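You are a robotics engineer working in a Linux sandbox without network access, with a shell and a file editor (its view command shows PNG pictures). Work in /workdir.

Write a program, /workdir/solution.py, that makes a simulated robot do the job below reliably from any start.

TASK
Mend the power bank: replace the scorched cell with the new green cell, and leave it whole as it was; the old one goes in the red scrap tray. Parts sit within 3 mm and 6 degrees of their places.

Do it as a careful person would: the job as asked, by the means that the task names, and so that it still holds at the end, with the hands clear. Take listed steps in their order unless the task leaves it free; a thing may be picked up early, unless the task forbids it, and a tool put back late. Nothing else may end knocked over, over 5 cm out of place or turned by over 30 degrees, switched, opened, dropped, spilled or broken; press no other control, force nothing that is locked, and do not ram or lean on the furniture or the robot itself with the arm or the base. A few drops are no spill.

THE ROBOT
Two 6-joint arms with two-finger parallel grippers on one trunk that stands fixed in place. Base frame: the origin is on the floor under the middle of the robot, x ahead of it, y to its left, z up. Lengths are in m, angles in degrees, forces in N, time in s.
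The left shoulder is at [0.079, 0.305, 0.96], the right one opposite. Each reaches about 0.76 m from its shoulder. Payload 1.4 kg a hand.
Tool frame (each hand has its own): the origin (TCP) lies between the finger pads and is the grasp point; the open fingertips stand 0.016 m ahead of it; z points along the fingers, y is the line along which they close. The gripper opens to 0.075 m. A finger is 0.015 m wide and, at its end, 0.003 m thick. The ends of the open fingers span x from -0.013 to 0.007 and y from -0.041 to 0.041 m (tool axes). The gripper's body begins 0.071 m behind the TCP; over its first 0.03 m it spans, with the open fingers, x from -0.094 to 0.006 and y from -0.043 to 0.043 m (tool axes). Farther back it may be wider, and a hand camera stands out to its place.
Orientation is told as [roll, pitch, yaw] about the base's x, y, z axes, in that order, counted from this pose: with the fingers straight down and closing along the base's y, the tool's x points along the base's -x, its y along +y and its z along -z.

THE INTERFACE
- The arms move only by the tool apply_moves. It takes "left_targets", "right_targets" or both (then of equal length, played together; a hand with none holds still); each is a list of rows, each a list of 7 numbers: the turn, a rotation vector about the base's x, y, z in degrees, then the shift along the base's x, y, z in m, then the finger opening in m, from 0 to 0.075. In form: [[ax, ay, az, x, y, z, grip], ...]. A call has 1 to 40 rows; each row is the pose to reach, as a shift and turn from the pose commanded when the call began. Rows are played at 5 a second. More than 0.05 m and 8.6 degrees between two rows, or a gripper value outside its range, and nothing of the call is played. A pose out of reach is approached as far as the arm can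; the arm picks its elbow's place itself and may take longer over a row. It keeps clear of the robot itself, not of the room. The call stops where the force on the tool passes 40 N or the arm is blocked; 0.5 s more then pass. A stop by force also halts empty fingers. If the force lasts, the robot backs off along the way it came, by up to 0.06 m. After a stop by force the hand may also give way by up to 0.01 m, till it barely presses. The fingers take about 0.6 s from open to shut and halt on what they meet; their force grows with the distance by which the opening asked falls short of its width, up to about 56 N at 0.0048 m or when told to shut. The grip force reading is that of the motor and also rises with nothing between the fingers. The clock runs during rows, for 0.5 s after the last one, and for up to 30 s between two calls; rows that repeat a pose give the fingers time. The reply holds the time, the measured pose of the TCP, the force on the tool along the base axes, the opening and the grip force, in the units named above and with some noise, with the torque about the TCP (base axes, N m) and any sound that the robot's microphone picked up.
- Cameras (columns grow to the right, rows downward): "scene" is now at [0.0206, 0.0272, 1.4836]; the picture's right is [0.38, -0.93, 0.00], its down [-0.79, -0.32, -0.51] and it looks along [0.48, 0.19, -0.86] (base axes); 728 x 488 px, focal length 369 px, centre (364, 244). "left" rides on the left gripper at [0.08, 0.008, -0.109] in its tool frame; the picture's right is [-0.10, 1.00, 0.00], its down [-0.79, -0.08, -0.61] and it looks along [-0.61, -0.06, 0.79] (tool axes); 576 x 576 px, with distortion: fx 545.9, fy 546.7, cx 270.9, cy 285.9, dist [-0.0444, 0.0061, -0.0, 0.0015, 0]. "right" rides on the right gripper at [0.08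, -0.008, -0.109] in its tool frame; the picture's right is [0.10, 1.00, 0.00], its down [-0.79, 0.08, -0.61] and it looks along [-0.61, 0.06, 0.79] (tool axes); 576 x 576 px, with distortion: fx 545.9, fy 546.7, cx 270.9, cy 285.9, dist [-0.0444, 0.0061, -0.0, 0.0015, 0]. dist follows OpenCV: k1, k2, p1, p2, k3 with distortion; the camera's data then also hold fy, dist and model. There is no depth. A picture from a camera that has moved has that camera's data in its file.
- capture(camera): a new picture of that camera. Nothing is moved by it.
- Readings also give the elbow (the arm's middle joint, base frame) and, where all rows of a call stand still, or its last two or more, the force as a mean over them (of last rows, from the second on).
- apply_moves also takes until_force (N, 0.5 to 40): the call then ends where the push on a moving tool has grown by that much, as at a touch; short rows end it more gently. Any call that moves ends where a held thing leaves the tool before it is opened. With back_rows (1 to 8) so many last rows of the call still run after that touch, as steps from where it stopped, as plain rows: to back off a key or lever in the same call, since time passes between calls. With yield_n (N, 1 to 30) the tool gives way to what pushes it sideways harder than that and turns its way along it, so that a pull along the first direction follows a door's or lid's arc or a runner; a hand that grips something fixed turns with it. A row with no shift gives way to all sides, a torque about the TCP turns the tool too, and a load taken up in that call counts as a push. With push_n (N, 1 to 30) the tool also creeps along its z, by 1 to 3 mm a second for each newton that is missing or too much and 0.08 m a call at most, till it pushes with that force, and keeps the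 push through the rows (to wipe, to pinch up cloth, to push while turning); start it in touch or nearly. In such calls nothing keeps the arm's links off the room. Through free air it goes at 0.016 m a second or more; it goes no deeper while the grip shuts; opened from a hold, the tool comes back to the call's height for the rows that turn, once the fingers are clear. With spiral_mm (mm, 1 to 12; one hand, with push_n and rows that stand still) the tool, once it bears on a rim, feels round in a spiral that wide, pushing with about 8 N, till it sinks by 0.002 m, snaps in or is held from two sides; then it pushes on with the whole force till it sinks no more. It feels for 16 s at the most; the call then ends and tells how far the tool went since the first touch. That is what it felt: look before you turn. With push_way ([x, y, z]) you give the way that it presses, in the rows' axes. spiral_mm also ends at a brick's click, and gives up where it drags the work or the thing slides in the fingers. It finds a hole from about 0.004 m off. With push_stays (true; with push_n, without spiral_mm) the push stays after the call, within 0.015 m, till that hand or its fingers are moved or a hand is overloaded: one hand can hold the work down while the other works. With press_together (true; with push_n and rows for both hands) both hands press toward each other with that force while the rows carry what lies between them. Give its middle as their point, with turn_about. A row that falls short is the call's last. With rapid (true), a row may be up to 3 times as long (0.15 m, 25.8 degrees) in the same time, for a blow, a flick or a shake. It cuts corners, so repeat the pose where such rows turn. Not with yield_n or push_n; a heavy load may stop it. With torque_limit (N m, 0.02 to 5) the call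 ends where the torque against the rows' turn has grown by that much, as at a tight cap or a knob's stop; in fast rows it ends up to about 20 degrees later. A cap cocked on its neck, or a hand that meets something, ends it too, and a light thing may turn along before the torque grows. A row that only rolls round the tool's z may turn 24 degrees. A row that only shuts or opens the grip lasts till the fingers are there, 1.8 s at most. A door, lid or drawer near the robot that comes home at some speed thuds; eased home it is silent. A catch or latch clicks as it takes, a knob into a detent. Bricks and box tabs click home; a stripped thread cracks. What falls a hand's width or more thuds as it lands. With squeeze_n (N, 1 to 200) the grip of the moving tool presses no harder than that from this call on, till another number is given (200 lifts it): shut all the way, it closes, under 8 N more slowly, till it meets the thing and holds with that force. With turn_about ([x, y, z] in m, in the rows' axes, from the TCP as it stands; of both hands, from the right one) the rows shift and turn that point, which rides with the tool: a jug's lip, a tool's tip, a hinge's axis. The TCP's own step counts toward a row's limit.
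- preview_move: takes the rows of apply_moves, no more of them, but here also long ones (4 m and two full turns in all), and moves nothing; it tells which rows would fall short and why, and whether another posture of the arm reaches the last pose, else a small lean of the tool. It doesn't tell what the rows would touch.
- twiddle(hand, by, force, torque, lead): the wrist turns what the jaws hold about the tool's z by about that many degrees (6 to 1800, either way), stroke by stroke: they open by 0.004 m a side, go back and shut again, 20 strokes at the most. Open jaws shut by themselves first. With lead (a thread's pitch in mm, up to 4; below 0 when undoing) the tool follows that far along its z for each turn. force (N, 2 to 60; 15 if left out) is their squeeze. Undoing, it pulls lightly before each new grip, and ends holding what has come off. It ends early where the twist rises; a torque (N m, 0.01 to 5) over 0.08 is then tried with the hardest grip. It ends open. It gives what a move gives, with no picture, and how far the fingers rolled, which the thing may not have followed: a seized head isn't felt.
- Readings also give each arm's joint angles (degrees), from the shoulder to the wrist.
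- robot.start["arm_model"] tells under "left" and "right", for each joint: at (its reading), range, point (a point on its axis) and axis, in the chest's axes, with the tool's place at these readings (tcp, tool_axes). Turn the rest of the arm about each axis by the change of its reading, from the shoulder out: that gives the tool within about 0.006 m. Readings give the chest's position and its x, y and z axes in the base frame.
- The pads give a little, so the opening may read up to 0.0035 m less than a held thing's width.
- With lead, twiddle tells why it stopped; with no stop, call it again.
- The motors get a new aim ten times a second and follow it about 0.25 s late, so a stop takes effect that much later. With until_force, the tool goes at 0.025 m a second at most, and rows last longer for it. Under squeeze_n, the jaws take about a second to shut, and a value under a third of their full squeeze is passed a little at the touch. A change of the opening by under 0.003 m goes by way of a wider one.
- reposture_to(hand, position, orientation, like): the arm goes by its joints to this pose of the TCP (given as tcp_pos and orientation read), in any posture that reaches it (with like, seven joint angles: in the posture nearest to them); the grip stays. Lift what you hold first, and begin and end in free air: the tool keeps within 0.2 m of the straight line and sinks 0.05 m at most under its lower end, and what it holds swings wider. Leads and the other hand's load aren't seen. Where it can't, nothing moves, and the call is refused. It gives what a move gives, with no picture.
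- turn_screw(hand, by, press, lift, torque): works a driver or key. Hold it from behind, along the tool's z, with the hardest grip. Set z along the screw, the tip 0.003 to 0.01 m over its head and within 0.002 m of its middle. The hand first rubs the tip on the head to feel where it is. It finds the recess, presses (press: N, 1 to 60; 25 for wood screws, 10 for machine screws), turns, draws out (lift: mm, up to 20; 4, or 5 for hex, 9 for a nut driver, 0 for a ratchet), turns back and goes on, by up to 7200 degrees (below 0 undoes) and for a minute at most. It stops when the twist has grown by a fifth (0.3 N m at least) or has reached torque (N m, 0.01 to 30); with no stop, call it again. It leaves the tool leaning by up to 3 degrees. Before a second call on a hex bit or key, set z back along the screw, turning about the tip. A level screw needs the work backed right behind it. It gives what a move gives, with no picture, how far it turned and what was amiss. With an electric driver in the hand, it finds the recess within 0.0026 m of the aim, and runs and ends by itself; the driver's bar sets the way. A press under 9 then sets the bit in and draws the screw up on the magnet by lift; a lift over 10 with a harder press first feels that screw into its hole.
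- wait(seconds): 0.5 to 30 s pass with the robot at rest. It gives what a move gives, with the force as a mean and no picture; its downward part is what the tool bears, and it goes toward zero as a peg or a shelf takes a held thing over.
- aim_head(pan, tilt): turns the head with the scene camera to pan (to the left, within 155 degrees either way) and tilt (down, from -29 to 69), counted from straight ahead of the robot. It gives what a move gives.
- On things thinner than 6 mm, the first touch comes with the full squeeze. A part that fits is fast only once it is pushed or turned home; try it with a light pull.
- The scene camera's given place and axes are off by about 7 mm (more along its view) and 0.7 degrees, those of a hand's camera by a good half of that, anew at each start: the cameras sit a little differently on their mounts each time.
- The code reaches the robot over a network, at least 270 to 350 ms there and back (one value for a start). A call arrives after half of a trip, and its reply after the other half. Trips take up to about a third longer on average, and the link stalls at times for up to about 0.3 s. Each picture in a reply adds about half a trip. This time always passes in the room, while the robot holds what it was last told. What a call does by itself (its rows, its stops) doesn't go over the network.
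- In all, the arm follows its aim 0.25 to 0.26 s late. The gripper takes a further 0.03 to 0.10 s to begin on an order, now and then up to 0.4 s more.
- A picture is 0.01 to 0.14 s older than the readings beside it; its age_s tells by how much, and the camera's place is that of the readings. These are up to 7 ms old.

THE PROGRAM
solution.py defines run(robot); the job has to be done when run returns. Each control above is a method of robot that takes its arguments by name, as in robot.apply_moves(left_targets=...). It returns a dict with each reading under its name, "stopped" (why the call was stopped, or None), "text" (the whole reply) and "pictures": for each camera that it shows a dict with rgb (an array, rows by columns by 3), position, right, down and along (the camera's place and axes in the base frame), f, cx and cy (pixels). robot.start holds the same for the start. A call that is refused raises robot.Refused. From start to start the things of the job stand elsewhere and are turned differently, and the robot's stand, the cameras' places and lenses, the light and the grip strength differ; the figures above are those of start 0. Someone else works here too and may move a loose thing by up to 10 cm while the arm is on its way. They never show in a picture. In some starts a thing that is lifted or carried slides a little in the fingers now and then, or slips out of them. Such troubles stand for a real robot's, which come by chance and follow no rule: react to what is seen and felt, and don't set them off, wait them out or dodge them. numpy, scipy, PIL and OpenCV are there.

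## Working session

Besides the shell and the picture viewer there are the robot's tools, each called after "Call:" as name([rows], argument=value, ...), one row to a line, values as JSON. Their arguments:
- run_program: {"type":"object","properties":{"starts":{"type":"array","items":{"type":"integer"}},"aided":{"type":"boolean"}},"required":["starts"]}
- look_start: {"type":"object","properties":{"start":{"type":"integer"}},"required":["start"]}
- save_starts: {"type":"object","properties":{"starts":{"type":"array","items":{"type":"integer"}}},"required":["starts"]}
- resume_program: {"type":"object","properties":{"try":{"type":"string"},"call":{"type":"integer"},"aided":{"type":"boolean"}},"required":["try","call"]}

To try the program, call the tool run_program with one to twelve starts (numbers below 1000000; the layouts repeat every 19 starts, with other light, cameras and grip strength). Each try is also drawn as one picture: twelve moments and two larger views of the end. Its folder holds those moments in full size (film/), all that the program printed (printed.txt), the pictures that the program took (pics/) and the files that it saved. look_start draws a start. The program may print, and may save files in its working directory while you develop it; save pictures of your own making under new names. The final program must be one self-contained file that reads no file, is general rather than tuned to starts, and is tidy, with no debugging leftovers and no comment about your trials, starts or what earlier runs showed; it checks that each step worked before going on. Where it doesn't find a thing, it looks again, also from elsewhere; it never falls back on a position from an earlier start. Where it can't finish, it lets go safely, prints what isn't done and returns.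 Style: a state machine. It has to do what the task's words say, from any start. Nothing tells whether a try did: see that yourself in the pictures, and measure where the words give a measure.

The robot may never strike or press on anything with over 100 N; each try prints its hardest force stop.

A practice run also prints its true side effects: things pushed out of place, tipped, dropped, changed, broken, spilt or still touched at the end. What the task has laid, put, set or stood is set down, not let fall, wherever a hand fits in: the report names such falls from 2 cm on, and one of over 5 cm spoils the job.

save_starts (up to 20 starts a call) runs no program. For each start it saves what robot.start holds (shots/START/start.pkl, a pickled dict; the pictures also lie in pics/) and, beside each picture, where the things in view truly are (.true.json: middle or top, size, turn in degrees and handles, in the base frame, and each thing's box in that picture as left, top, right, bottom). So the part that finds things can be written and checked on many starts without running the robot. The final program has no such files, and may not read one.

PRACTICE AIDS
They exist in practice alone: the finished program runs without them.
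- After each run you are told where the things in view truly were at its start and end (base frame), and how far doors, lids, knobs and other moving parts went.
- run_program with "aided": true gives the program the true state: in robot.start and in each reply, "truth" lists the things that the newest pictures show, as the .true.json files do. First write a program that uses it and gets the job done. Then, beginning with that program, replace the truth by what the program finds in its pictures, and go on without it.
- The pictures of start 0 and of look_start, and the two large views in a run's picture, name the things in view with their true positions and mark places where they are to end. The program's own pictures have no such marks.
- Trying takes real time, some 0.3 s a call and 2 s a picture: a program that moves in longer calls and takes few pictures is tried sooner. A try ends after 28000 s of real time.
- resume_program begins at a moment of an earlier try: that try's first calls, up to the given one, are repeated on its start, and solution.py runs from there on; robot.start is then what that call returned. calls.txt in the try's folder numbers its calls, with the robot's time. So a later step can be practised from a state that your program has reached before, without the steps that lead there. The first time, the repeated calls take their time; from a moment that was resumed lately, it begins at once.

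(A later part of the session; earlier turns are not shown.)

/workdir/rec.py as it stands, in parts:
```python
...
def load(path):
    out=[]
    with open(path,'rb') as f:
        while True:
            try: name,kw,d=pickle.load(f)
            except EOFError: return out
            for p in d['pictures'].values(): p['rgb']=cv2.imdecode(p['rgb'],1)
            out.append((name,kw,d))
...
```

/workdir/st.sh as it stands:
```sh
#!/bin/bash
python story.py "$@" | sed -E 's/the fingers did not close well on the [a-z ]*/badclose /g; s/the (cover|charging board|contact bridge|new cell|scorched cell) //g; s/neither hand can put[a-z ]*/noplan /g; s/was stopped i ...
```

Call:
run_program(starts=[250,251,252,253,254,255,256,257,258,259,260,261], aided=true)

```text
start 250: the program ran to its end; ended at 569 s after 264 calls; force stops 0; side effects: none; picture: runs/027_start250/film.png
truly, at the start (base frame, m): new green cell middle [0.29, -0.147, 0.763], turned 127.0 degrees; blue cover middle [0.48, -0.03, 0.807], turned -90.0 degrees; red scrap tray top [0.4, 0.17, 0.734], turned -90.0 degrees; red scrap tray middle [0.4, 0.17, 0.742], turned -90.0 degrees; white cell holder middle [0.41, -0.21, 0.739], turned -90.0 degrees; power bank leaflet middle [0.693, -0.106, 0.863], turned -70.0 degrees
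truly, at the end (base frame, m): blue cover middle [0.48, -0.03, 0.807], turned -90.0 degrees; scorched cell middle [0.399, 0.146, 0.767], turned -111.0 degrees; red scrap tray top [0.4, 0.17, 0.734], turned -90.0 degrees; white cell holder middle [0.41, -0.21, 0.739], turned -90.0 degrees; red scrap tray middle [0.4, 0.17, 0.742], turned -90.0 degrees; silver lens adapter middle [0.465, 0.475, 0.742], turned -90.0 degrees; zoom lens middle [0.465, 0.555, 0.776], turned -90.0 degrees; red column knob middle [0.55, 0.475, 0.739], turned -90.0 degrees; blue camera middle [0.55, 0.555, 0.75], turned -90.0 degrees; small monitor middle [0.645, 0.435, 0.775], turned -90.0 degrees
grasp: the fingers did not close well on the contact bridge
grasp: the fingers did not close well on the charging board
The power bank is mended.

start 251: the program ran to its end; ended at 518 s after 257 calls; force stops 0; side effects: none; picture: runs/027_start251/film.png
truly, at the start (base frame, m): new green cell middle [0.511, -0.172, 0.763], turned 179.0 degrees; blue cover middle [0.48, -0.03, 0.807], turned -90.0 degrees; red scrap tray top [0.4, 0.17, 0.734], turned -90.0 degrees; red scrap tray middle [0.4, 0.17, 0.742], turned -90.0 degrees; white cell holder middle [0.41, -0.21, 0.739], turned -90.0 degrees; silver lens adapter middle [0.465, 0.475, 0.742], turned -90.0 degrees
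truly, at the end (base frame, m): blue cover middle [0.48, -0.03, 0.807], turned -90.0 degrees; scorched cell middle [0.403, 0.172, 0.767], turned -129.0 degrees; red scrap tray top [0.4, 0.17, 0.734], turned -90.0 degrees; white cell holder middle [0.41, -0.21, 0.739], turned -90.0 degrees; red scrap tray middle [0.4, 0.17, 0.742], turned -90.0 degrees; silver lens adapter middle [0.465, 0.475, 0.742], turned -90.0 degrees; zoom lens middle [0.465, 0.555, 0.776], turned -90.0 degrees; red column knob middle [0.55, 0.475, 0.739], turned -90.0 degrees; blue camera middle [0.55, 0.555, 0.75], turned -90.0 degrees; small monitor middle [0.645, 0.435, 0.775], turned -90.0 degrees
The power bank is mended.

start 252: the program ran to its end; ended at 523 s after 250 calls; force stops 0; side effects: none; picture: runs/027_start252/film.png
truly, at the start (base frame, m): new green cell middle [0.48, -0.171, 0.763], turned -26.0 degrees; blue cover middle [0.48, -0.03, 0.807], turned -90.0 degrees; red scrap tray top [0.4, 0.17, 0.734], turned -90.0 degrees; white cell holder middle [0.41, -0.21, 0.739], turned -90.0 degrees; red scrap tray middle [0.4, 0.17, 0.742], turned -90.0 degrees; power bank leaflet middle [0.66, -0.032, 0.863], turned -84.0 degrees
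truly, at the end (base frame, m): blue cover middle [0.48, -0.03, 0.807], turned -90.0 degrees; scorched cell middle [0.401, 0.171, 0.767], turned -149.0 degrees; red scrap tray top [0.4, 0.17, 0.734], turned -90.0 degrees; white cell holder middle [0.41, -0.21, 0.739], turned -90.0 degrees; silver lens adapter middle [0.465, 0.475, 0.742], turned -90.0 degrees; red scrap tray middle [0.4, 0.17, 0.742], turned -90.0 degrees; zoom lens middle [0.465, 0.555, 0.776], turned -90.0 degrees; red column knob middle [0.55, 0.475, 0.739], turned -90.0 degrees; blue camera middle [0.55, 0.555, 0.75], turned -90.0 degrees; small monitor middle [0.645, 0.435, 0.775], turned -90.0 degrees
The power bank is mended.

start 253: the program ran to its end; ended at 504 s after 238 calls; force stops 0; side effects: none; picture: runs/027_start253/film.png
truly, at the start (base frame, m): new green cell middle [0.43, 0.131, 0.763], turned 168.0 degrees; blue cover middle [0.431, 0.247, 0.807], turned -45.0 degrees; red scrap tray top [0.233, 0.332, 0.734], turned -45.0 degrees; red scrap tray middle [0.233, 0.332, 0.742], turned -45.0 degrees; white cell holder middle [0.509, 0.071, 0.739], turned -45.0 degrees; power bank leaflet middle [0.635, 0.406, 0.863], turned -64.0 degrees
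truly, at the end (base frame, m): blue cover middle [0.431, 0.247, 0.807], turned -45.0 degrees; scorched cell middle [0.263, 0.324, 0.767], turned -85.0 degrees; red scrap tray top [0.233, 0.332, 0.734], turned -45.0 degrees; red scrap tray middle [0.233, 0.332, 0.742], turned -45.0 degrees; small monitor middle [0.219, 0.693, 0.775], turned -45.0 degrees; wooden monitor holder middle [0.219, 0.693, 0.739], turned -45.0 degrees; zoom lens middle [0.007, 0.651, 0.776], turned -45.0 degrees; power bank leaflet middle [0.635, 0.406, 0.863], turned -64.0 degrees
The power bank is mended.

start 254: the program ran to its end; ended at 688 s after 308 calls; force stops 0; side effects: none; picture: runs/027_start254/film.png
truly, at the start (base frame, m): new green cell middle [0.33, 0.456, 0.763], turned 105.0 degrees; blue cover middle [0.396, 0.353, 0.807], turned -45.0 degrees; red scrap tray top [0.198, 0.438, 0.734], turned -45.0 degrees; red scrap tray middle [0.198, 0.438, 0.742], turned -45.0 degrees; white cell holder middle [0.474, 0.177, 0.739], turned -45.0 degrees; power bank leaflet middle [0.583, 0.602, 0.863], turned -40.0 degrees
truly, at the end (base frame, m): blue cover middle [0.396, 0.353, 0.807], turned -45.0 degrees; scorched cell middle [0.226, 0.435, 0.767], turned 130.0 degrees; red scrap tray top [0.198, 0.438, 0.734], turned -45.0 degrees; red scrap tray middle [0.198, 0.438, 0.742], turned -45.0 degrees; small monitor middle [0.184, 0.799, 0.775], turned -45.0 degrees; zoom lens middle [-0.028, 0.757, 0.776], turned -45.0 degrees
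The power bank is mended.

start 255: the program ran to its end; ended at 501 s after 234 calls; force stops 0; side effects: none; picture: runs/027_start255/film.png
truly, at the start (base frame, m): new green cell middle [0.582, 0.304, 0.763], turned 3.0 degrees; blue cover middle [0.431, 0.389, 0.807], turned -45.0 degrees; red scrap tray top [0.233, 0.474, 0.734], turned -45.0 degrees; red scrap tray middle [0.233, 0.474, 0.742], turned -45.0 degrees; silver lens adapter middle [0.064, 0.735, 0.742], turned -45.0 degrees; zoom lens middle [0.007, 0.792, 0.776], turned -45.0 degrees
truly, at the end (base frame, m): blue cover middle [0.431, 0.389, 0.807], turned -45.0 degrees; scorched cell middle [0.253, 0.453, 0.767], turned -45.0 degrees; red scrap tray top [0.233, 0.474, 0.734], turned -45.0 degrees; red scrap tray middle [0.233, 0.474, 0.742], turned -45.0 degrees; zoom lens middle [0.007, 0.792, 0.776], turned -45.0 degrees
The power bank is mended.

start 256: the program ran to its end; ended at 570 s after 254 calls; force stops 0; side effects: none; picture: runs/027_start256/film.png
truly, at the start (base frame, m): new green cell middle [0.571, 0.231, 0.763], turned 94.0 degrees; blue cover middle [0.396, 0.354, 0.807], turned -45.0 degrees; red scrap tray top [0.198, 0.438, 0.734], turned -45.0 degrees; red scrap tray middle [0.198, 0.438, 0.742], turned -45.0 degrees; white cell holder middle [0.474, 0.177, 0.739], turned -45.0 degrees; power bank leaflet middle [0.614, 0.541, 0.863], turned -31.0 degrees
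truly, at the end (base frame, m): blue cover middle [0.396, 0.354, 0.807], turned -45.0 degrees; scorched cell middle [0.216, 0.445, 0.767], turned -44.0 degrees; red scrap tray top [0.198, 0.439, 0.734], turned -45.0 degrees; red scrap tray middle [0.198, 0.439, 0.742], turned -45.0 degrees; small monitor middle [0.184, 0.799, 0.775], turned -45.0 degrees; zoom lens middle [-0.028, 0.757, 0.776], turned -45.0 degrees
release: the left arm was kept from its goal
approach: there is no clear way for the left arm
approach: there is no clear way for the left arm
approach: something holds the left arm back
The power bank is mended.

start 257: the program ran to its end; ended at 621 s after 286 calls; force stops 0; side effects: none; picture: runs/027_start257/film.png
truly, at the start (base frame, m): new green cell middle [0.606, 0.275, 0.763], turned 98.0 degrees; blue cover middle [0.502, 0.247, 0.807], turned -45.0 degrees; red scrap tray top [0.458, 0.122, 0.734], turned 162.0 degrees; red scrap tray middle [0.458, 0.122, 0.742], turned 162.0 degrees; white cell holder middle [0.58, 0.071, 0.739], turned -45.0 degrees
truly, at the end (base frame, m): blue cover middle [0.502, 0.247, 0.807], turned -45.0 degrees; scorched cell middle [0.459, 0.122, 0.767], turned -38.0 degrees; red scrap tray top [0.458, 0.122, 0.734], turned 162.0 degrees; red column knob middle [0.195, 0.654, 0.739], turned -45.0 degrees; small monitor middle [0.29, 0.693, 0.775], turned -45.0 degrees; wooden monitor holder middle [0.29, 0.693, 0.739], turned -45.0 degrees
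approach: the contact bridge is not where it was
The power bank is mended.

start 258: the program ran to its end; ended at 552 s after 255 calls; force stops 0; side effects: none; picture: runs/027_start258/film.png
truly, at the start (base frame, m): new green cell middle [0.489, 0.32, 0.763], turned -81.0 degrees; blue cover middle [0.431, 0.247, 0.807], turned -45.0 degrees; red scrap tray top [0.353, 0.195, 0.734], turned -60.0 degrees; red scrap tray middle [0.353, 0.195, 0.742], turned -60.0 degrees; power bank leaflet middle [0.556, 0.483, 0.863], turned -43.0 degrees; small monitor middle [0.219, 0.693, 0.775], turned -45.0 degrees; red column knob middle [0.124, 0.654, 0.739], turned -45.0 degrees; white cell holder middle [0.509, 0.071, 0.739], turned -45.0 degrees
truly, at the end (base frame, m): blue cover middle [0.431, 0.247, 0.807], turned -45.0 degrees; scorched cell middle [0.355, 0.195, 0.767], turned -41.0 degrees; red scrap tray top [0.353, 0.195, 0.734], turned -60.0 degrees; small monitor middle [0.219, 0.693, 0.775], turned -45.0 degrees; wooden monitor holder middle [0.219, 0.693, 0.739], turned -45.0 degrees; zoom lens middle [0.007, 0.651, 0.776], turned -45.0 degrees; power bank leaflet middle [0.556, 0.483, 0.863], turned -43.0 degrees; red scrap tray middle [0.353, 0.195, 0.742], turned -60.0 degrees
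The power bank is mended.

start 259: the program ran to its end; ended at 507 s after 247 calls; force stops 0; side effects: none; picture: runs/027_start259/film.png
truly, at the start (base frame, m): new green cell middle [0.578, 0.287, 0.763], turned 108.0 degrees; blue cover middle [0.431, 0.318, 0.807], turned -45.0 degrees; red scrap tray top [0.233, 0.403, 0.734], turned -45.0 degrees; red scrap tray middle [0.233, 0.403, 0.742], turned -45.0 degrees; power bank leaflet middle [0.626, 0.455, 0.863], turned -41.0 degrees; white cell holder middle [0.509, 0.141, 0.739], turned -45.0 degrees; silver lens adapter middle [0.064, 0.665, 0.742], turned -45.0 degrees
truly, at the end (base frame, m): blue cover middle [0.431, 0.318, 0.807], turned -45.0 degrees; scorched cell middle [0.253, 0.384, 0.767], turned -44.0 degrees; red scrap tray top [0.233, 0.403, 0.734], turned -45.0 degrees; red scrap tray middle [0.233, 0.403, 0.742], turned -45.0 degrees; zoom lens middle [0.007, 0.721, 0.776], turned -45.0 degrees
The power bank is mended.

start 260: the program ran to its end; ended at 595 s after 303 calls; force stops 0; side effects: none; picture: runs/027_start260/film.png
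truly, at the start (base frame, m): new green cell middle [0.366, -0.136, 0.763], turned 108.0 degrees; blue cover middle [0.48, -0.03, 0.807], turned -90.0 degrees; red scrap tray top [0.4, 0.17, 0.734], turned -90.0 degrees; white cell holder middle [0.41, -0.21, 0.739], turned -90.0 degrees; red scrap tray middle [0.4, 0.17, 0.742], turned -90.0 degrees
truly, at the end (base frame, m): new green cell middle [0.48, -0.041, 0.783], turned 106.0 degrees; blue cover middle [0.48, -0.03, 0.807], turned -90.0 degrees; scorched cell middle [0.4, 0.144, 0.767], turned -110.0 degrees; red scrap tray top [0.4, 0.17, 0.734], turned -90.0 degrees; white cell holder middle [0.41, -0.21, 0.739], turned -90.0 degrees; red scrap tray middle [0.4, 0.17, 0.742], turned -90.0 degrees; silver lens adapter middle [0.465, 0.475, 0.742], turned -90.0 degrees; zoom lens middle [0.465, 0.555, 0.776], turned -90.0 degrees; red column knob middle [0.55, 0.475, 0.739], turned -90.0 degrees; blue camera middle [0.55, 0.555, 0.75], turned -90.0 degrees; small monitor middle [0.645, 0.435, 0.775], turned -90.0 degrees
grasp: the fingers did not close well on the contact bridge
The power bank is mended.

start 261: the program ran to its end; ended at 591 s after 265 calls; force stops 0; side effects: none; picture: runs/027_start261/film.png
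truly, at the start (base frame, m): new green cell middle [0.278, -0.134, 0.763], turned 117.0 degrees; blue cover middle [0.48, -0.03, 0.807], turned -90.0 degrees; red scrap tray top [0.4, 0.17, 0.734], turned -90.0 degrees; white cell holder middle [0.41, -0.21, 0.739], turned -90.0 degrees; red scrap tray middle [0.4, 0.17, 0.742], turned -90.0 degrees
truly, at the end (base frame, m): blue cover middle [0.48, -0.03, 0.807], turned -90.0 degrees; scorched cell middle [0.4, 0.146, 0.767], turned -109.0 degrees; red scrap tray top [0.4, 0.17, 0.734], turned -90.0 degrees; white cell holder middle [0.41, -0.21, 0.739], turned -90.0 degrees; red scrap tray middle [0.4, 0.17, 0.742], turned -90.0 degrees; silver lens adapter middle [0.465, 0.475, 0.742], turned -90.0 degrees; zoom lens middle [0.465, 0.555, 0.776], turned -90.0 degrees; red column knob middle [0.55, 0.475, 0.739], turned -90.0 degrees; small monitor middle [0.645, 0.435, 0.775], turned -90.0 degrees
carry_over: the right arm was stopped in row 27 (right hand): the held thing left the tool; the commanded pose is now the measured one
The power bank is mended.
```

```bash
cd /workdir && ./st.sh 027; cat lg.sh; grep -n "TROUBLE" runs/027_start256/log.txt
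```

```text
# 027_start250 cpu 114 !65 badclose (+z0 m0.52 [-178 -81 38]) r3>+z0 !184 badclose (+z0 m0.91 [192 36 7]) r4>+z0
# 027_start251 cpu 96 (+z0 m0.59 [-207 -76 39]) r4>+z0
# 027_start252 cpu 89 (+z0 m0.60 [-204 -77 38]) r3>+z0
# 027_start253 cpu 89 (+z0 m0.70 [81 -83 32]) l1>+z0
# 027_start254 cpu 236 (+z0 m0.88 [192 85 33]) l15>+z0 (+z0 m0.49 [-177 -63 38]) l2>+z0
# 027_start255 cpu 85 (+z0 m0.60 [-174 -81 39]) l3>+z0
# 027_start256 cpu 245 !102 the left arm was kept from its goal !102 there is no clear way for the left arm !109 something holds the left arm back
# 027_start257 cpu 125 (+z0 m0.72 [58 92 33]) l2>+z0 (+z0 m0.51 [57 -119 38]) l3>+z0 (+z0 m0.69 [55 95 32]) l1>+z0 !152 gone (+z0 m0.92 [-165 -67 4]) l2>+z0
# 027_start258 cpu 94 (+z0 m0.49 [-17 -91 37]) l2>+z0 (+z0 m0.68 [-10 92 33]) l2>+z0
# 027_start259 cpu 87 (+z0 m0.54 [-174 -80 38]) l2>+z0
# 027_start260 cpu 100 !67 badclose (+z0 m0.57 [-174 -80 39]) r3>+z0
# 027_start261 cpu 109 !69 the right arm  27 (right han (+z0 m0.92 [-145 -190 6]) r2>+z0 (+z0 m0.50 [-175 -80 39]) r3>+z0 (+z1 m0.69 [102 -202 31]) r3>+z0
#!/bin/bash
# lg.sh run from to [exclude-regex]
awk -v a=$2 -v b=$3 '$1>=a && $1<=b' runs/$1/log.txt | grep -Ev "${4:-travel|mount}" | sed 's/creep.*//; s/  */ /g; s/\[ /[/g' | cut -c1-210
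222: 102    TROUBLE the left arm was kept from its goal
229: 102    TROUBLE there is no clear way for the left arm
236: 102    TROUBLE there is no clear way for the left arm
256: 109    TROUBLE something holds the left arm back
```

View /workdir/runs/027_start260/film.png

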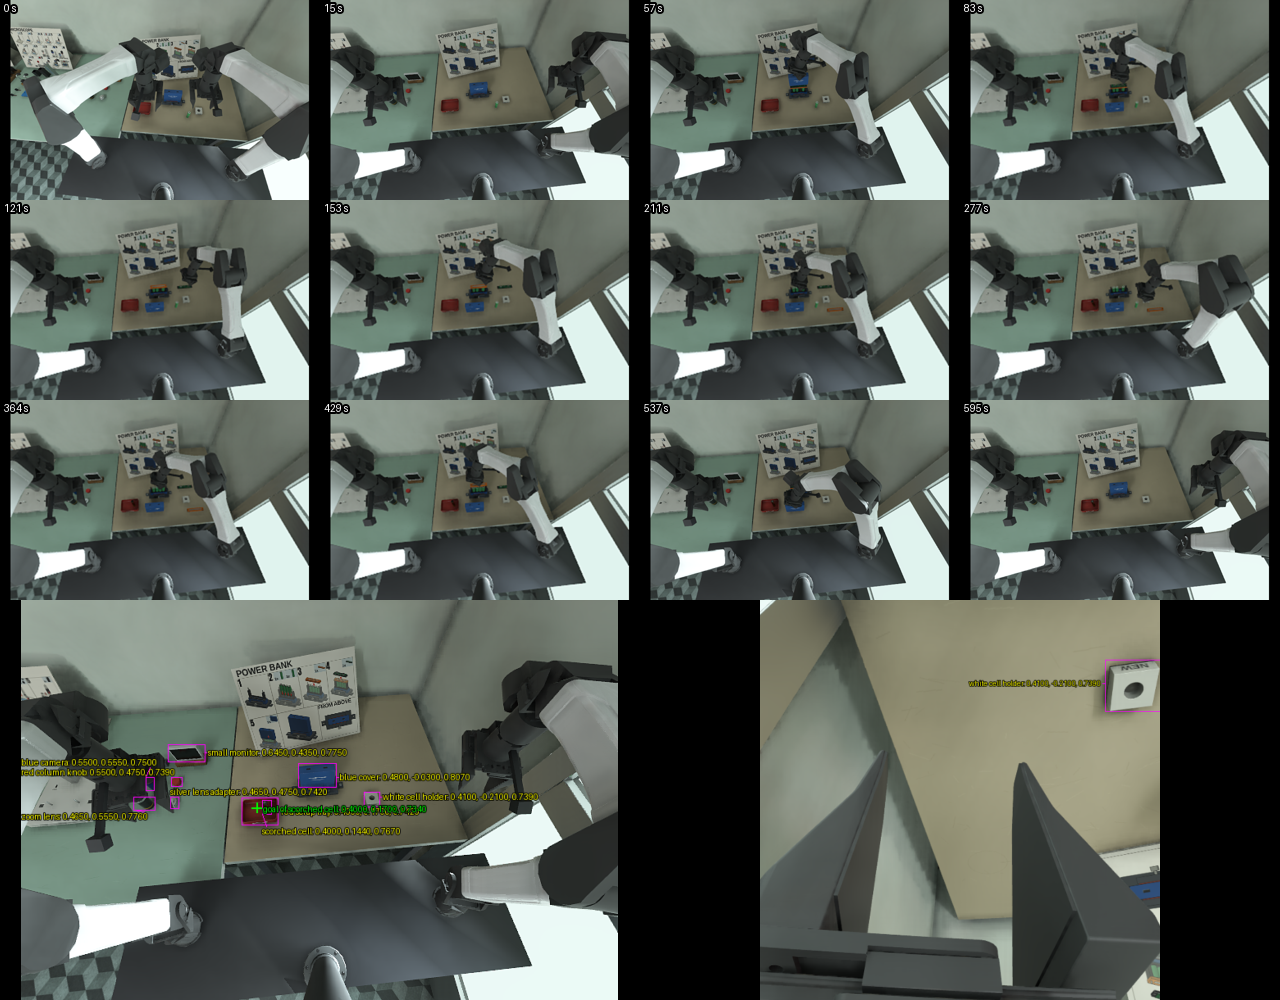

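```bash
cd /workdir && cat src/40_arm.py
```

```text
# ---------------------------------------------------------------------------
# An arm: where its tool truly is, and how to get it somewhere
# ---------------------------------------------------------------------------

SQUEEZE = 35
FRICTION_LAG = np.array([0.11, 0.28, 0.14, 0.14, 0.2, 0.19]) * DEG
BACKLASH = np.array([0.135, 0, 0, 0, 0, 0]) * DEG
REVERSAL = 0.14 * DEG
UNMODELLED = spread(0.25, 0.9)


class Trouble(Exception):
    """A step did not go as it should."""


class Sight(NamedTuple):
    """Where a hand's camera was seen to be at some joint angles."""
    joints: np.ndarray
    faults: np.ndarray
    camera: np.ndarray
    noise: np.ndarray


class Arm:
    """Poses are in the frame in which the robot's base stands at `base`.

    The difference between read and true poses is learnt from sights of the
    vise, as a Gaussian process over the joint angles.
    """

    def __init__(self, robot, side):
        self.robot, self.side, self.base = robot, side, np.eye(4)
        start = robot.start
        model = start["arm_model"][side]
        chest = pose(Rotation.from_matrix(np.transpose(start["chest axes"])).as_matrix(), start["chest position"])
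        self.used = np.ptp(model["range"], axis=1) > 0
        self.zero = np.radians(model["at"])[self.used]
        self.limits = np.radians(model["range"])[self.used].T + np.array([[4], [-4]]) * DEG
        self.limits[0, 2] = 28 * DEG
        self.pivots = carry(chest, model["point"])[self.used]
        self.axes = unit(np.array(model["axis"])[self.used] @ chest[:3, :3].T)
        self.tool = chest @ pose(Rotation.from_matrix(np.transpose(model["tool_axes"])).as_matrix(), model["tcp"])
        ball = 0.05 * unit(np.array(list(itertools.product((-1, 0, 1), repeat=3))))
        self.limbs = [Shape(Solid(np.vstack([one + ball, two + ball]), METAL), spacing=1)
                      for one, two in zip(self.pivots, self.pivots[1:])] + [Shape(*moved(HAND_BODY, self.tool))]
        self.sights, self.grip = [], OPEN
        self.load = self.hold = self.first_hold = None
        self.motors, self.drag, self.heard = self.zero, np.zeros(6), ""
        self.note(start)
        self.command = self.motors
        self.mount = self.given_mount = inv(self.pose) @ View(start["pictures"][side]).pose
        self.mount_errors = []

    @property
    def shoulder(self):
        return carry(self.base, self.pivots[0])

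    def links(self, joints):
        """For each joint, how the link that it turns has moved from its place in the arm's model."""
        link = self.base
        for pivot, axis, angle in zip(self.pivots, self.axes, joints - self.zero):
            swing = turn(axis * angle)
            swing[:3, 3] = pivot - swing[:3, :3] @ pivot
            link = link @ swing
            yield link

    def forward(self, joints):
        """The tool's pose by the arm's model, and its twist for each joint."""
        links = np.array(list(self.links(joints)))
        axes, pivots = np.einsum("kij,nkj->nki", links[:, :3, :3], [self.axes, self.pivots])
        tool = links[-1] @ self.tool
        return tool, np.hstack([axes, np.cross(axes, tool[:3, 3] - pivots - links[:, :3, 3])]).T

    def outline(self):
        """(shape, pose) of the arm's limbs and its hand."""
        return [*zip(self.limbs, self.links(self.joints)), (hand_shape(self.side, round(self.gap / MM)), self.pose)]

    def solve(self, target, joints, limited=True):
        """Joint angles at which the model's tool is at the target, or None."""
        for _ in range(25):
            tool, twists = self.forward(joints)
            miss = difference(target, tool)
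            if np.abs(miss).max() < 2e-5:
                return joints
            step = np.linalg.solve(twists.T @ twists + 1e-6 * np.eye(6), twists.T @ miss)
            before, joints = joints, joints + step * min(1, 0.5 / np.abs(step).max())
            if limited:
                joints = np.clip(joints, *self.limits)
                if np.abs(joints - before).max() < 0.05 * min(np.abs(step).max(), 0.5):
                    break
        return None

    def faults(self, joints):
        """Twists of the tool from joint offsets, sag, a misplaced base and a misplaced wrist, at likely sizes."""
        tool, twists = self.forward(joints)
        wrist = turn(-twists[:3, 5] * joints[5])[:3, :3] @ tool[:3, :3]
        return np.column_stack([twists * np.array([0.7, 0.9, 1.2, 2.5, 2.5, 2.5]) * DEG, twists * twists[5] * 2 * DEG,
                                np.r_[Z, np.cross(Z, tool[:3, 3])] * 2 * DEG,
                                np.vstack([np.zeros((3, 6)), np.hstack([10 * np.eye(3), 1.5 * wrist])]) * MM])

    def kinship(self, joints, others):
        """Covariance between the error at these joint angles and the errors of the sights."""
        apart = (joints - [other.joints for other in others]) / np.radians([30, 30, 30, 30, 30, 60])
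        near = np.exp(-0.5 * np.sum(apart ** 2, axis=1))
        return self.faults(joints) @ np.vstack([other.faults for other in others]).T + np.kron(near, UNMODELLED)

    def error(self, joints):
        """The likeliest change from the model's tool pose to the true one."""
        return self.kinship(joints, self.sights) @ self.weights if self.sights else np.zeros(6)

    def doubt(self, placed):
        """Covariance, in the frame of `placed`, of where it seems to be from the hand."""
        faults = self.faults(self.joints)
        covariance = faults @ faults.T + UNMODELLED + spread(0.1, 0.3)
        if self.sights:
            shared = self.kinship(self.joints, self.sights)
            covariance -= shared @ self.precision @ shared.T
        change = adjoint(inv(placed) @ shift(*self.pose[:3, 3]))
        return change @ covariance @ change.T

    def learn(self, camera, covariance):
        """Add a measured pose of the hand's camera; older ones count for less and less."""
        self.sights = [sight._replace(noise=sight.noise + spread(0.02, 0.08)) for sight in self.sights]
        self.sights.append(Sight(self.joints, self.faults(self.joints), camera, covariance + spread(0.05, 0.15)))
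        del self.sights[8:-50]
        self.precision = np.linalg.inv(np.vstack([self.kinship(sight.joints, self.sights) for sight in self.sights])
                                       + block_diag(*[sight.noise for sight in self.sights]))
        if self.mount_errors:
            self.mount = from_twist(np.median(self.mount_errors, axis=0)) @ self.given_mount
        self.weights = self.precision @ np.concatenate(
            [difference(sight.camera @ inv(self.mount), self.forward(sight.joints)[0]) for sight in self.sights])
        self.update_pose()

    def pose_at(self, joints):
        return nudged(self.forward(joints)[0], self.error(joints))

    def update_pose(self):
        self.pose = self.pose_at(self.joints)
        if self.load:
            self.load.pose = self.pose @ self.hold

    def correct_depth(self, rise):
        """Touch has shown the load to be that much higher: move it along the camera's line of sight."""
        sight = self.hold[:3, 3] - self.mount[:3, 3]
        self.hold = self.first_hold = shift(*sight * rise / (self.pose[2, :3] @ sight)) @ self.hold
        self.update_pose()

    def joints_for(self, target, joints=np.radians([0, 20, 100, 45, 90, 0]), rounds=3):
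        """Joint angles that truly put the tool at the target, or None if it is out of reach."""
        for _ in range(rounds):
            joints = self.solve(nudged(target, -self.error(joints)), joints)
            if joints is None:
                break
        return joints

    def note(self, reply):
        """Take in a reply's readings; the tool's pose and the joint angles refine each other."""
        side = self.side
        axes = Rotation.from_euler("xyz", reply[side + "_orientation"], degrees=True).as_matrix()
        read = self.base @ pose(axes, reply[side + "_tcp_pos"]) @ FINGERS_DOWN
        angles = np.radians(reply[side + "_joint angles"])[self.used]
        tool, twists = self.forward(angles)
        gain = twists.T @ np.linalg.inv(twists @ twists.T + spread(0.03, 0.05) / (0.03 * DEG) ** 2)
        motors = angles + gain @ difference(read, tool)
        self.drag = np.clip(self.drag + (motors - self.motors) / REVERSAL, -1, 1)
        self.motors, self.joints = motors, motors - BACKLASH * self.drag
        self.gap, self.squeeze = reply[side + "_finger_gap"], reply[side + "_grip_force"]
        self.heard += "".join(line for line in reply["text"].splitlines() if "heard" in line)
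        self.update_pose()

    def play(self, path, touching=False):
        """Go through joint angles, leading each joint by what friction will hold it back."""
        for begin in range(0, len(path), 40):
            commands, drag, last = [], self.drag, self.joints
            for joints in path[begin:begin + 40]:
                drag, last = np.clip(drag + (joints - last) / REVERSAL, -1, 1), joints
                commands.append(joints + (BACKLASH + FRICTION_LAG) * drag)
            self.send(commands)
            if not touching:
                self.command = (self.command + self.motors + FRICTION_LAG * self.drag) / 2

    def send(self, commands, **options):
        origin, *tools = (inv(self.base) @ self.forward(joints)[0] for joints in (self.command, *commands))
        rows = [[*(difference(tool, origin) / (DEG, DEG, DEG, 1, 1, 1)).tolist(), float(self.grip)] for tool in tools]
        reply = self.robot.apply_moves(**{self.side + "_targets": rows}, **options)
        self.note(reply)
        hindered = reply["stopped"] or "out of reach" in reply["text"] and "kept from its goal"
        self.command = self.motors if hindered else commands[-1]
        trace("move", self, reply, len(rows))
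        if hindered:
            raise Trouble(f"the {self.side} arm was {hindered}")

    def follow(self, tools, touching=False):
        path = [self.joints]
        for tool in tools:
            path.append(self.joints_for(tool, path[-1]))
            if path[-1] is None:
                raise Trouble(f"the way is out of the {self.side} arm's reach")
        self.play(path[1:] + path[-1:], touching)

    def sweep(self, corners, step):
        """Joint angles on the way that turns all joints evenly from each of the postures to the next."""
        path = []
        for start, end in zip(corners, corners[1:]):
            speeds = [(self.forward(joints)[1] @ (end - start)).reshape(2, 3) for joints in np.linspace(start, end, 3)]
            count = int((np.linalg.norm(speeds, axis=2) / (6 * DEG, step)).max()) + 2
            path += list(np.linspace(start, end, count))
        return path

    def glide(self, target, step=0.015, touching=False):
        """Go straight to the target, that far in each row."""
        way = difference(target, self.pose)
        count = int(max(np.linalg.norm(way[3:]) / step, np.linalg.norm(way[:3]) / (5 * DEG))) + 1
        self.follow([nudged(self.pose, way * share) for share in np.arange(1, count + 1) / count], touching)

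    def settle(self, target, within, step=0.015):
        """Glide to the target and correct until the tool is about that near it."""
        for count in range(6):
            self.glide(target, step)
            miss = np.linalg.norm(difference(target, self.pose) * (0.05, 0.05, 0.05, 1, 1, 1))
            if miss < within + count * 0.1 * MM:
                return
            if miss > 6 * MM and count >= 2:
                raise Trouble(f"something holds the {self.side} arm back")

        """Work the fingers with the joints slack, so that the jolt doesn't move them on."""
        self.grip = opening
        for _ in range(4):
            self.send([self.motors] * 5, squeeze_n=SQUEEZE)
            if abs(self.gap - opening) < 1 * MM or not opening and self.squeeze > SQUEEZE / 3:
                break
```

```bash
cd /workdir && ./lg.sh 027_start256 84 118 "mount"
```

```text
 84 mv l 2 t 191.3 [6. -0.1 84.4] F [0.5, -0.2, 0.0] gap 39.9 0.1 
 84 == grasp scorched cell in the scrap tray cpu 38
 85 mv l 5 t 193.2 [6.1 0.2 84.1] F [1.5, 0.2, 0.0] gap 17.1 32.3 
 85 too high -0.51
 85 == lift scorched cell in the scrap tray cpu 38
 86 mv l 34 t 201.0 [6.4 0.6 182.2] F [-0.1, 0.3, 0.1] gap 17.1 32.2 
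 87 hold scorched cell 0.71 [0.03 -0.38 -0. 0.49 -0.05 -0.05] 0.72 [0.14 -1.19 0.19 1.27 0.04 -0.84] mid [10.53 0.67 151.25] TRUE [11.31 -0. 151. ] yaw 0.0 tilt 0
 87 vise 0.73 131 corr [0.04 0. 0.01 0.17 -0.39 -0.56] 
 87 == replan scorched cell in the scrap tray cpu 39
 89 head vise 0.71 43.68
 89 measure scrap tray True 0.96 5 [0. 0. -0.02 -0.06 0.08 0.01] mid [-203.7 -80.49 12.02] TRUE [-199.4 -80.61 12. ] yaw 0.0 tilt 0
 89 measure cover True 0.82 24 [-0.04 0. -0.23 2.38 -0.27 0. ] mid [46.46 -120.18 39.75] TRUE [44.55 -120.92 39. ] yaw 0.0 tilt 0
 89 measure charging board True 0.63 7 [0.02 0.01 -0.46 0.75 -2.16 -0.18] mid [-174.39 69.08 10.9 ] TRUE [-172.53 70.71 8. ] yaw 0.0 tilt 0
 89 measure contact bridge False 0.0 0 [0. 0. 0. 0. 0. -0.] mid [-240.53 171.99 9.6 ] 
 89 sightings contact bridge 
 89 measure new cell True 0.83 6 [0.01 0.01 0. 0.8 0.44 0.07] mid [209.51 34.51 32.75] TRUE [210.72 36.77 33. ] yaw 139.0 tilt 0
 89 plan scorched cell 9.12 left tool z [0.26 0. -0.97] at [-3.95 -0.18 63.55] goal +z0 [0. -0. 1. -204. -63. 4.]
 89 == carry_over scorched cell in the scrap tray cpu 41
 89 travel left 0.56 [20. 6.93 6.93]
 90 mv l 40 t 217.0 [-209.6 28.9 368.5] F [-2.6, -0.6, -2.5] gap 17.1 32.1 
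 91 mv l 21 t 222.1 [-208.9 -62.6 107.2] F [-0.3, -0.3, -0.4] gap 17.1 32.2 
 92 hold scorched cell 0.63 [-0.29 -0.06 0.01 0.67 -0.21 -0.28] 0.63 [-0.19 -0.57 0. 1.53 -0.09 -1.26] mid [-205.33 -62.45 76.42] TRUE [-203.65 -63.64 74. ] yaw 1.0 tilt 1
 92 vise 0.71 81 corr [-0.34 -0.36 0.32 0.27 -0.91 -0.11] 
 92 measure scrap tray True 0.89 87 [0.8 -0.06 -0.7 9.02 -0.66 -5.47] mid [-194.62 -81.32 6.53] TRUE [-199.4 -80.61 12. ] yaw 0.0 tilt 0
 92 == set_down scorched cell in the scrap tray cpu 44
 93 mv l 8 t 225.9 [-198.1 -62.5 70. ] F [-1.8, -0.9, 5.8] gap 17.1 32.0 
 94 mv l 2 t 227.2 [-198.1 -62.5 70. ] F [-0.4, 0.2, 5.1] gap 17.1 32.3 
 95 mv l 2 t 228.6 [-198.5 -62.4 69.8] F [-1.0, -1.1, 7.8] gap 17.1 32.4 
 96 mv l 2 t 229.8 [-198.8 -62.2 69.7] F [0.9, -0.2, 9.0] gap 17.1 31.9 
 97 mv l 2 t 231.1 [-198.3 -62.2 69.6] F [0.2, -1.2, 10.1] gap 17.1 32.5 
 98 mv l 2 t 232.3 [-198.2 -62. 69.7] F [-0.1, -1.2, 10.9] gap 17.1 32.0 
 99 mv l 5 t 234.3 [-198.3 -61.9 69. ] F [-1.8, -1.5, 22.1] gap 17.1 31.5 
 99 down 0.0 7.13
 99 == release scorched cell in the scrap tray cpu 44
 100 mv l 2 t 235.5 [-198.1 -61.7 69.5] F [-1.0, -1.1, 10.7] gap 17.1 31.6 
 101 mv l 5 t 237.4 [-198.2 -64.1 66.1] F [-0.9, -1.0, 0.8] gap 39.1 0.0 
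 102 mv l 8 t 238.7 [-200.5 -64.4 66.1] F [0.8, 0.2, -0.8] gap 39.1 0.0 
 102 TROUBLE the left arm was kept from its goal
 102 == recover scorched cell in the scrap tray cpu 44
 102 == next_step scorched cell in the scrap tray cpu 44
 102 == choose scorched cell in the scrap tray cpu 44
 102 plan scorched cell 16.88 left tool z [-0.79 0.21 -0.57] at [11.03 0. 60.71] goal +z0 [1. -0. -0. -220. -81. -1.]
 102 == approach scorched cell in the scrap tray cpu 92
 102 travel left 6.86 [-1.62 -4.24 9.67]
 102 TROUBLE there is no clear way for the left arm
 102 == recover scorched cell in the scrap tray cpu 94
 102 == next_step scorched cell in the scrap tray cpu 94
 102 == choose scorched cell in the scrap tray cpu 94
 102 plan scorched cell 16.89 left tool z [-0.41 0.11 -0.91] at [-6.46 0. 64.69] goal +z0 [0. -1. 160. -170. -63. -1.]
 102 == approach scorched cell in the scrap tray cpu 140
 102 travel left 8.51 [-1.62 -4.24 7.7 ]
 102 TROUBLE there is no clear way for the left arm
 102 == recover scorched cell in the scrap tray cpu 143
 102 == next_step scorched cell in the scrap tray cpu 143
 102 == choose scorched cell in the scrap tray cpu 143
 102 plan scorched cell 17.54 left tool z [-0.26 0. -0.97] at [-4.98 0. 63.99] goal +z0 [0. -1. 160. -170. -63. -1.]
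 102 == step_done scorched cell in the scrap tray cpu 184
 102 == next_step scorched cell in the scrap tray cpu 184
 102 == choose new cell in the power bank cpu 184
 102 plan new cell 1.97 left tool z [0.26 0. -0.97] at [-4.98 0. 63.99] goal +z0 [0. 0. 0. 10. 0. 21.]
 102 == approach new cell in the power bank cpu 197
 102 travel left 4.98 [-1.62 -1.62 34.13]
 103 mv l 28 t 275.2 [172.2 33.6 115.7] F [-5.5, 0.8, 0.6] gap 39.1 0.1 
 104 vise 0.0 0 corr [0. 0. -0. 0. 0. 0.] 
 104 measure new cell True 0.84 79 [-0.71 -0.11 -0.31 2.8 1.79 -1.2 ] mid [211.45 36.26 31.47] TRUE [210.72 36.77 33. ] yaw 139.0 tilt 0
 105 mv l 8 t 278.4 [197. 36.9 75.6] F [-1.9, 0.0, -0.7] gap 39.1 0.0 
 106 vise 0.0 0 corr [0. 0. -0. 0. 0. 0.] 
 106 measure new cell True 0.78 89 [-0.2 -0.4 0.53 0.34 0.18 0.59] mid [211.56 36.56 32.06] TRUE [210.72 36.77 33. ] yaw 139.0 tilt 0
 107 mv l 3 t 280.8 [205.8 36.9 62.8] F [-1.9, 0.4, -1.3] gap 39.1 0.1 
 108 mv l 2 t 282.1 [207. 37.5 64.4] F [4.4, 0.1, 0.2] gap 39.1 0.0 
 109 mv l 2 t 283.4 [204.3 35. 57.6] F [1.4, 0.4, -0.2] gap 39.1 0.1 
 109 TROUBLE something holds the left arm back
 109 == recover new cell in the power bank cpu 200
 109 == next_step new cell in the power bank cpu 200
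 109 == choose new cell in the power bank cpu 200
 109 plan new cell 2.21 left tool z [0.26 0.05 -0.96] at [-4.98 0. 63.99] goal +z0 [0. 0. 0. 10. 0. 21.]
 109 == approach new cell in the power bank cpu 212
 109 travel left 3.48 [-0.76 -0.76 34.13]
 110 mv l 13 t 300.0 [177. 30. 120.3] F [0.0, -0.1, 0.0] gap 39.1 0.2 
 111 vise 0.0 0 corr [-0. 0. 0. 0. -0. 0.] 
 111 measure new cell True 0.82 79 [-0.09 0.03 -0.16 -0.36 -0.84 -0.07] mid [211.43 35.71 32. ] TRUE [210.72 36.77 33. ] yaw 139.0 tilt 0
 112 mv l 8 t 303.4 [197.8 33.6 73.4] F [-1.9, 0.7, 0.9] gap 39.1 0.1 
 113 mv l 2 t 304.7 [199.3 33.2 74.4] F [-0.1, 0.4, 0.0] gap 39.1 0.0 
 114 vise 0.0 0 corr [0. -0. -0. 0. 0. 0.] 
 114 measure new cell True 0.74 87 [0.28 -0.42 0.86 1.74 1.08 -0.63] mid [212.65 36.97 31.36] TRUE [210.72 36.77 33. ] yaw 139.0 tilt 0
 115 mv l 3 t 306.9 [206.7 35.6 65.5] F [-1.7, 0.3, 1.3] gap 39.1 0.1 
 116 mv l 2 t 308.2 [208.4 34.8 63.6] F [-0.8, -0.1, 0.1] gap 39.1 0.1 
 117 mv l 2 t 309.5 [207.6 36.4 64. ] F [-0.6, 0.6, 0.1] gap 39.1 0.1 
 118 mv l 2 t 310.8 [207.9 35.2 61.5] F [-1.3, -0.9, 0.0] gap 39.1 0.1 
```

```bash
cd /workdir && cat rec.py && python - <<'E'
import pickle
R=[]
with open('runs/027_start256/rec.pkl','rb') as f:
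    while True:
        try: R.append(pickle.load(f))
        except EOFError: break
print(len(R), type(R[5]))
for i in (102,103,107,108,109):
    r=R[i]
    print(i, [ (x if not isinstance(x,dict) else {k:(v if k not in('pictures','truth') else '') for k,v in x.items() if k in('text','left_targets','stopped')}) for x in r] if i in (102,108,109) else '')
E
```

```text
import pickle,time,cv2,numpy as np
class Rec:
    """dev wrapper: records every reply"""
    def __init__(s,robot):
        s._r=robot; s.start=robot.start; s.Refused=robot.Refused; s.f=open('rec.pkl','wb'); s.n=0; s.truth={}; s._put('start',{},robot.start)
    def _put(s,name,kw,rep):
        d=dict(rep); d['pictures']={k:{**p,'rgb':cv2.imencode('.png',np.ascontiguousarray(p['rgb']))[1]} for k,p in (rep.get('pictures') or {}).items()}
        for t in rep.get('truth') or []:
            if 'centre' in t: s.truth[t['name']]=t
        s.last=rep
        pickle.dump((name,kw,d),s.f); s.f.flush()
    def __getattr__(s,name):
        def call(**kw):
            s.n+=1
            try: rep=getattr(s._r,name)(**kw)
            except s.Refused as e: s._put(name,kw,{'refused':str(e)}); raise
            s._put(name,kw,rep); return rep
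        return call
def load(path):
    out=[]
    with open(path,'rb') as f:
        while True:
            try: name,kw,d=pickle.load(f)
            except EOFError: return out
            for p in d['pictures'].values(): p['rgb']=cv2.imdecode(p['rgb'],1)
            out.append((name,kw,d))
class End(BaseException): pass
class Replay:
    class Refused(Exception): pass
    def __init__(s,path): s.log=load(path); s.start=s.last=s.log[0][2]; s.n=0; s.truth={}
    def __getattr__(s,name):
        def call(**kw):
            s.n+=1
            if s.n>=len(s.log) or s.log[s.n][0]!=name: raise End(f'replay ends at {s.n}: asked {name}')
            d=s.last=s.log[s.n][2]
            if 'refused' in d: raise s.Refused(d['refused'])
            for t in d.get('truth') or []:
                if 'centre' in t: s.truth[t['name']]=t
            return d
        return call
255 <class 'tuple'>
102 ['apply_moves', {'left_targets': [[0.18682417391741607, -0.03390204096423836, -0.003712125319700508, -0.004238970258276881, 0.00265000688605177, 0.004110011701888294, 0.0395], [0.17326604339624585, -0.006691229898968845, -0.015184581848472519, -0.007042480842773896, 0.005291111327646925, 0.010321044294430592, 0.0395], [0.16138125369456274, 0.024309913011643796, -0.026064097267439478, -0.009863632785186566, 0.007933479786804254, 0.016528695571010665, 0.0395], [0.15083055104775953, 0.0592177044407647, -0.03642178092902102, -0.012702208338305071, 0.010575946786899826, 0.02273281130373861, 0.0395], [0.14132855199535693, 0.09815389672248952, -0.04634369250614975, -0.015557969124828958, 0.013217521844110736, 0.028933281637238628, 0.0395], [0.13264032677009227, 0.1412451637212044, -0.055928818398730665, -0.018430665545848435, 0.01585738558717592, 0.035130032192292604, 0.0395], [0.10711053097264028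, 0.16697684463673745, -0.06449113496347053, -0.021255220173343498, 0.018442378088253164, 0.04131927477448616, 0.0395], [0.10711053097264028, 0.16697684463673745, -0.06449113496347053, -0.021255220173343498, 0.018442378088253164, 0.04131927477448616, 0.0395]]}, {'stopped': None, 'text': "clock: 238.7\nleft_tcp_pos: [0.2062, 0.4531, 0.794]\nleft_orientation: [-0.4, -12.4, -45.1]\nleft_ft_force: [0.8, 0.2, -0.8]\nleft_ft_torque: [-0.04, -0.03, 0.01]\nleft_finger_gap: 0.0391\nleft_grip_force: 0.0\nleft_joint angles: [-44.4, 4.3, 0.0, 146.1, 29.9, 77.6, -89.6]\nleft_elbow: [0.089, 0.3282, 1.223]\nleft hand out of reach, approached as far as the arm can: row 2 (row 2: the arm would meet the robot's body; short by 0.009 m and 0.0 degrees)\nright_tcp_pos: [0.275, -0.2505, 1.0133]\nright_orientation: [0.0, -8.2, 13.5]\nright_ft_force: [-1.2, 0.7, 0.9]\nright_ft_torque: [0.03, 0.03, -0.01]\nright_finger_gap: 0.0749\nright_grip_force: 0.0\nright_joint angles: [13.0, -8.7, 0.0, 104.1, 76.4, 90.0, -0.5]\nright_elbow: [0.041, -0.304, 1.2211]\nleft joints allow a turn about the tool's z of: [0.0, -180.0]\nchest position: [-0.0001, -0.0002, 0.96]\nchest axes: [[1.0, 0.0, 0.0], [0.0, 1.0, 0.0], [0.0, 0.0, 1.0]]\nhead pan, tilt: [42.1, 59.0]"}]
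103 
107 
108 ['apply_moves', {'left_targets': [[0.23111516388939962, -0.2525438964622396, 0.1439965524935855, 0.0006553447869551698, 0.00045932504986537226, 0.0017390325099737591, 0.0395], [0.23111516388939962, -0.2525438964622396, 0.1439965524935855, 0.0006553447869551698, 0.00045932504986537226, 0.0017390325099737591, 0.0395]]}, {'stopped': None, 'text': "clock: 282.1\nleft_tcp_pos: [0.5691, 0.2301, 0.7942]\nleft_orientation: [0.9, -14.3, -45.4]\nleft_ft_force: [4.4, 0.1, 0.2]\nleft_ft_torque: [-0.02, 0.05, -0.09]\nleft_finger_gap: 0.0391\nleft_grip_force: 0.0\nleft_joint angles: [8.2, 61.0, 0.0, 54.1, 53.0, 82.2, -36.3]\nleft_elbow: [0.3081, 0.2639, 1.088]\nright_tcp_pos: [0.2749, -0.2505, 1.0133]\nright_orientation: [0.0, -8.2, 13.5]\nright_ft_force: [0.0, -1.7, -0.2]\nright_ft_torque: [0.02, 0.02, 0.01]\nright_finger_gap: 0.0749\nright_grip_force: 0.1\nright_joint angles: [13.0, -8.7, 0.0, 104.1, 76.4, 90.0, -0.5]\nright_elbow: [0.0399, -0.3039, 1.2212]\nleft joints allow a turn about the tool's z of: [80.0, -160.0]\nchest position: [-0.0001, -0.0002, 0.96]\nchest axes: [[1.0, 0.0, 0.0], [0.0, 1.0, 0.0], [0.0, 0.0, 1.0]]\nhead pan, tilt: [42.1, 59.0]"}]
109 ['apply_moves', {'left_targets': [[0.09258291565379062, 0.20115181154405198, 0.02830511279270591, -0.0013922086951384527, 0.00034532534175463203, -0.001148247493363841, 0.0395], [0.09258291565379062, 0.20115181154405198, 0.02830511279270591, -0.0013922086951384527, 0.00034532534175463203, -0.001148247493363841, 0.0395]]}, {'stopped': None, 'text': "clock: 283.4\nleft_tcp_pos: [0.5655, 0.2305, 0.7873]\nleft_orientation: [0.5, -13.9, -45.1]\nleft_ft_force: [1.4, 0.4, -0.2]\nleft_ft_torque: [-0.04, 0.04, -0.01]\nleft_finger_gap: 0.0391\nleft_grip_force: 0.1\nleft_joint angles: [8.1, 61.0, 0.0, 55.7, 51.9, 82.1, -36.1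]\nleft_elbow: [0.3081, 0.2639, 1.088]\nright_tcp_pos: [0.2749, -0.2505, 1.0133]\nright_orientation: [0.0, -8.2, 13.5]\nright_ft_force: [0.6, 0.3, 0.0]\nright_ft_torque: [0.03, 0.0, 0.0]\nright_finger_gap: 0.0749\nright_grip_force: 0.1\nright_joint angles: [13.0, -8.7, 0.0, 104.1, 76.4, 90.0, -0.5]\nright_elbow: [0.0399, -0.3039, 1.2212]\nleft joints allow a turn about the tool's z of: [80.0, -160.0]\nchest position: [-0.0001, -0.0002, 0.96]\nchest axes: [[1.0, 0.0, 0.0], [0.0, 1.0, 0.0], [0.0, 0.0, 1.0]]\nhead pan, tilt: [42.1, 59.0]"}]
```

```bash
cd /workdir && ls runs/027_start256 && head -c 600 runs/027_start256/calls.txt; grep -l "kept from its goal" runs/0[12]*/log.txt runs/0[12]*/printed.txt 2>/dev/null | cut -d/ -f2 | sort -u; ls runs | wc -l
```

```text
calls.txt
f0006.jpg
f0008.jpg
f0010.jpg
f0012.jpg
f0014.jpg
f0016.jpg
f0021.jpg
f0023.jpg
f0025.jpg
f0033.jpg
f0035.jpg
f0037.jpg
f0044.jpg
f0046.jpg
f0048.jpg
f0055.jpg
f0057.jpg
f0059.jpg
f0065.jpg
f0067.jpg
f0069.jpg
f0075.jpg
f0077.jpg
f0079.jpg
f0081.jpg
f0087.jpg
f0089.jpg
f0092.jpg
f0104.jpg
f0106.jpg
f0111.jpg
f0114.jpg
f0122.jpg
f0124.jpg
f0126.jpg
f0128.jpg
f0132.jpg
f0144.jpg
f0149.jpg
f0151.jpg
f0160.jpg
f0162.jpg
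f0164.jpg
f0168.jpg
f0171.jpg
f0185.jpg
f0187.jpg
f0189.jpg
f0196.jpg
f0198.jpg
f0200.jpg
f0203.jpg
f0205.jpg
f0216.jpg
f0218.jpg
f0220.jpg
f0225.jpg
f0227.jpg
f0229.jpg
f0232.jpg
f0234.jpg
f0253.jpg
film
film.png
log.txt
looks.pkl
pics
printed.txt
rec.pkl
solution.py
1 5.6 s apply_moves
2 9.0 s apply_moves
3 10.6 s aim_head
4 10.9 s capture
5 13.4 s aim_head
6 13.8 s capture
7 20.8 s apply_moves
8 21.1 s capture
9 25.3 s apply_moves
10 25.7 s capture
11 30.8 s apply_moves
12 31.2 s capture
13 36.4 s apply_moves
14 36.8 s capture
15 39.8 s apply_moves
16 40.2 s capture
17 42.3 s apply_moves
18 43.5 s apply_moves
19 45.4 s apply_moves
20 52.8 s apply_moves
21 53.2 s capture
22 55.2 s aim_head
23 55.6 s capture
24 63.0 s apply_moves
25 63.3 s capture
26 65.6 s apply_moves
27 66.9 s apply_moves
28 68.5 s apply_moves
29 70.0 s apply_moves
30 71.3 s apply_moves
018_start65
025_start216
027_start256
190
```

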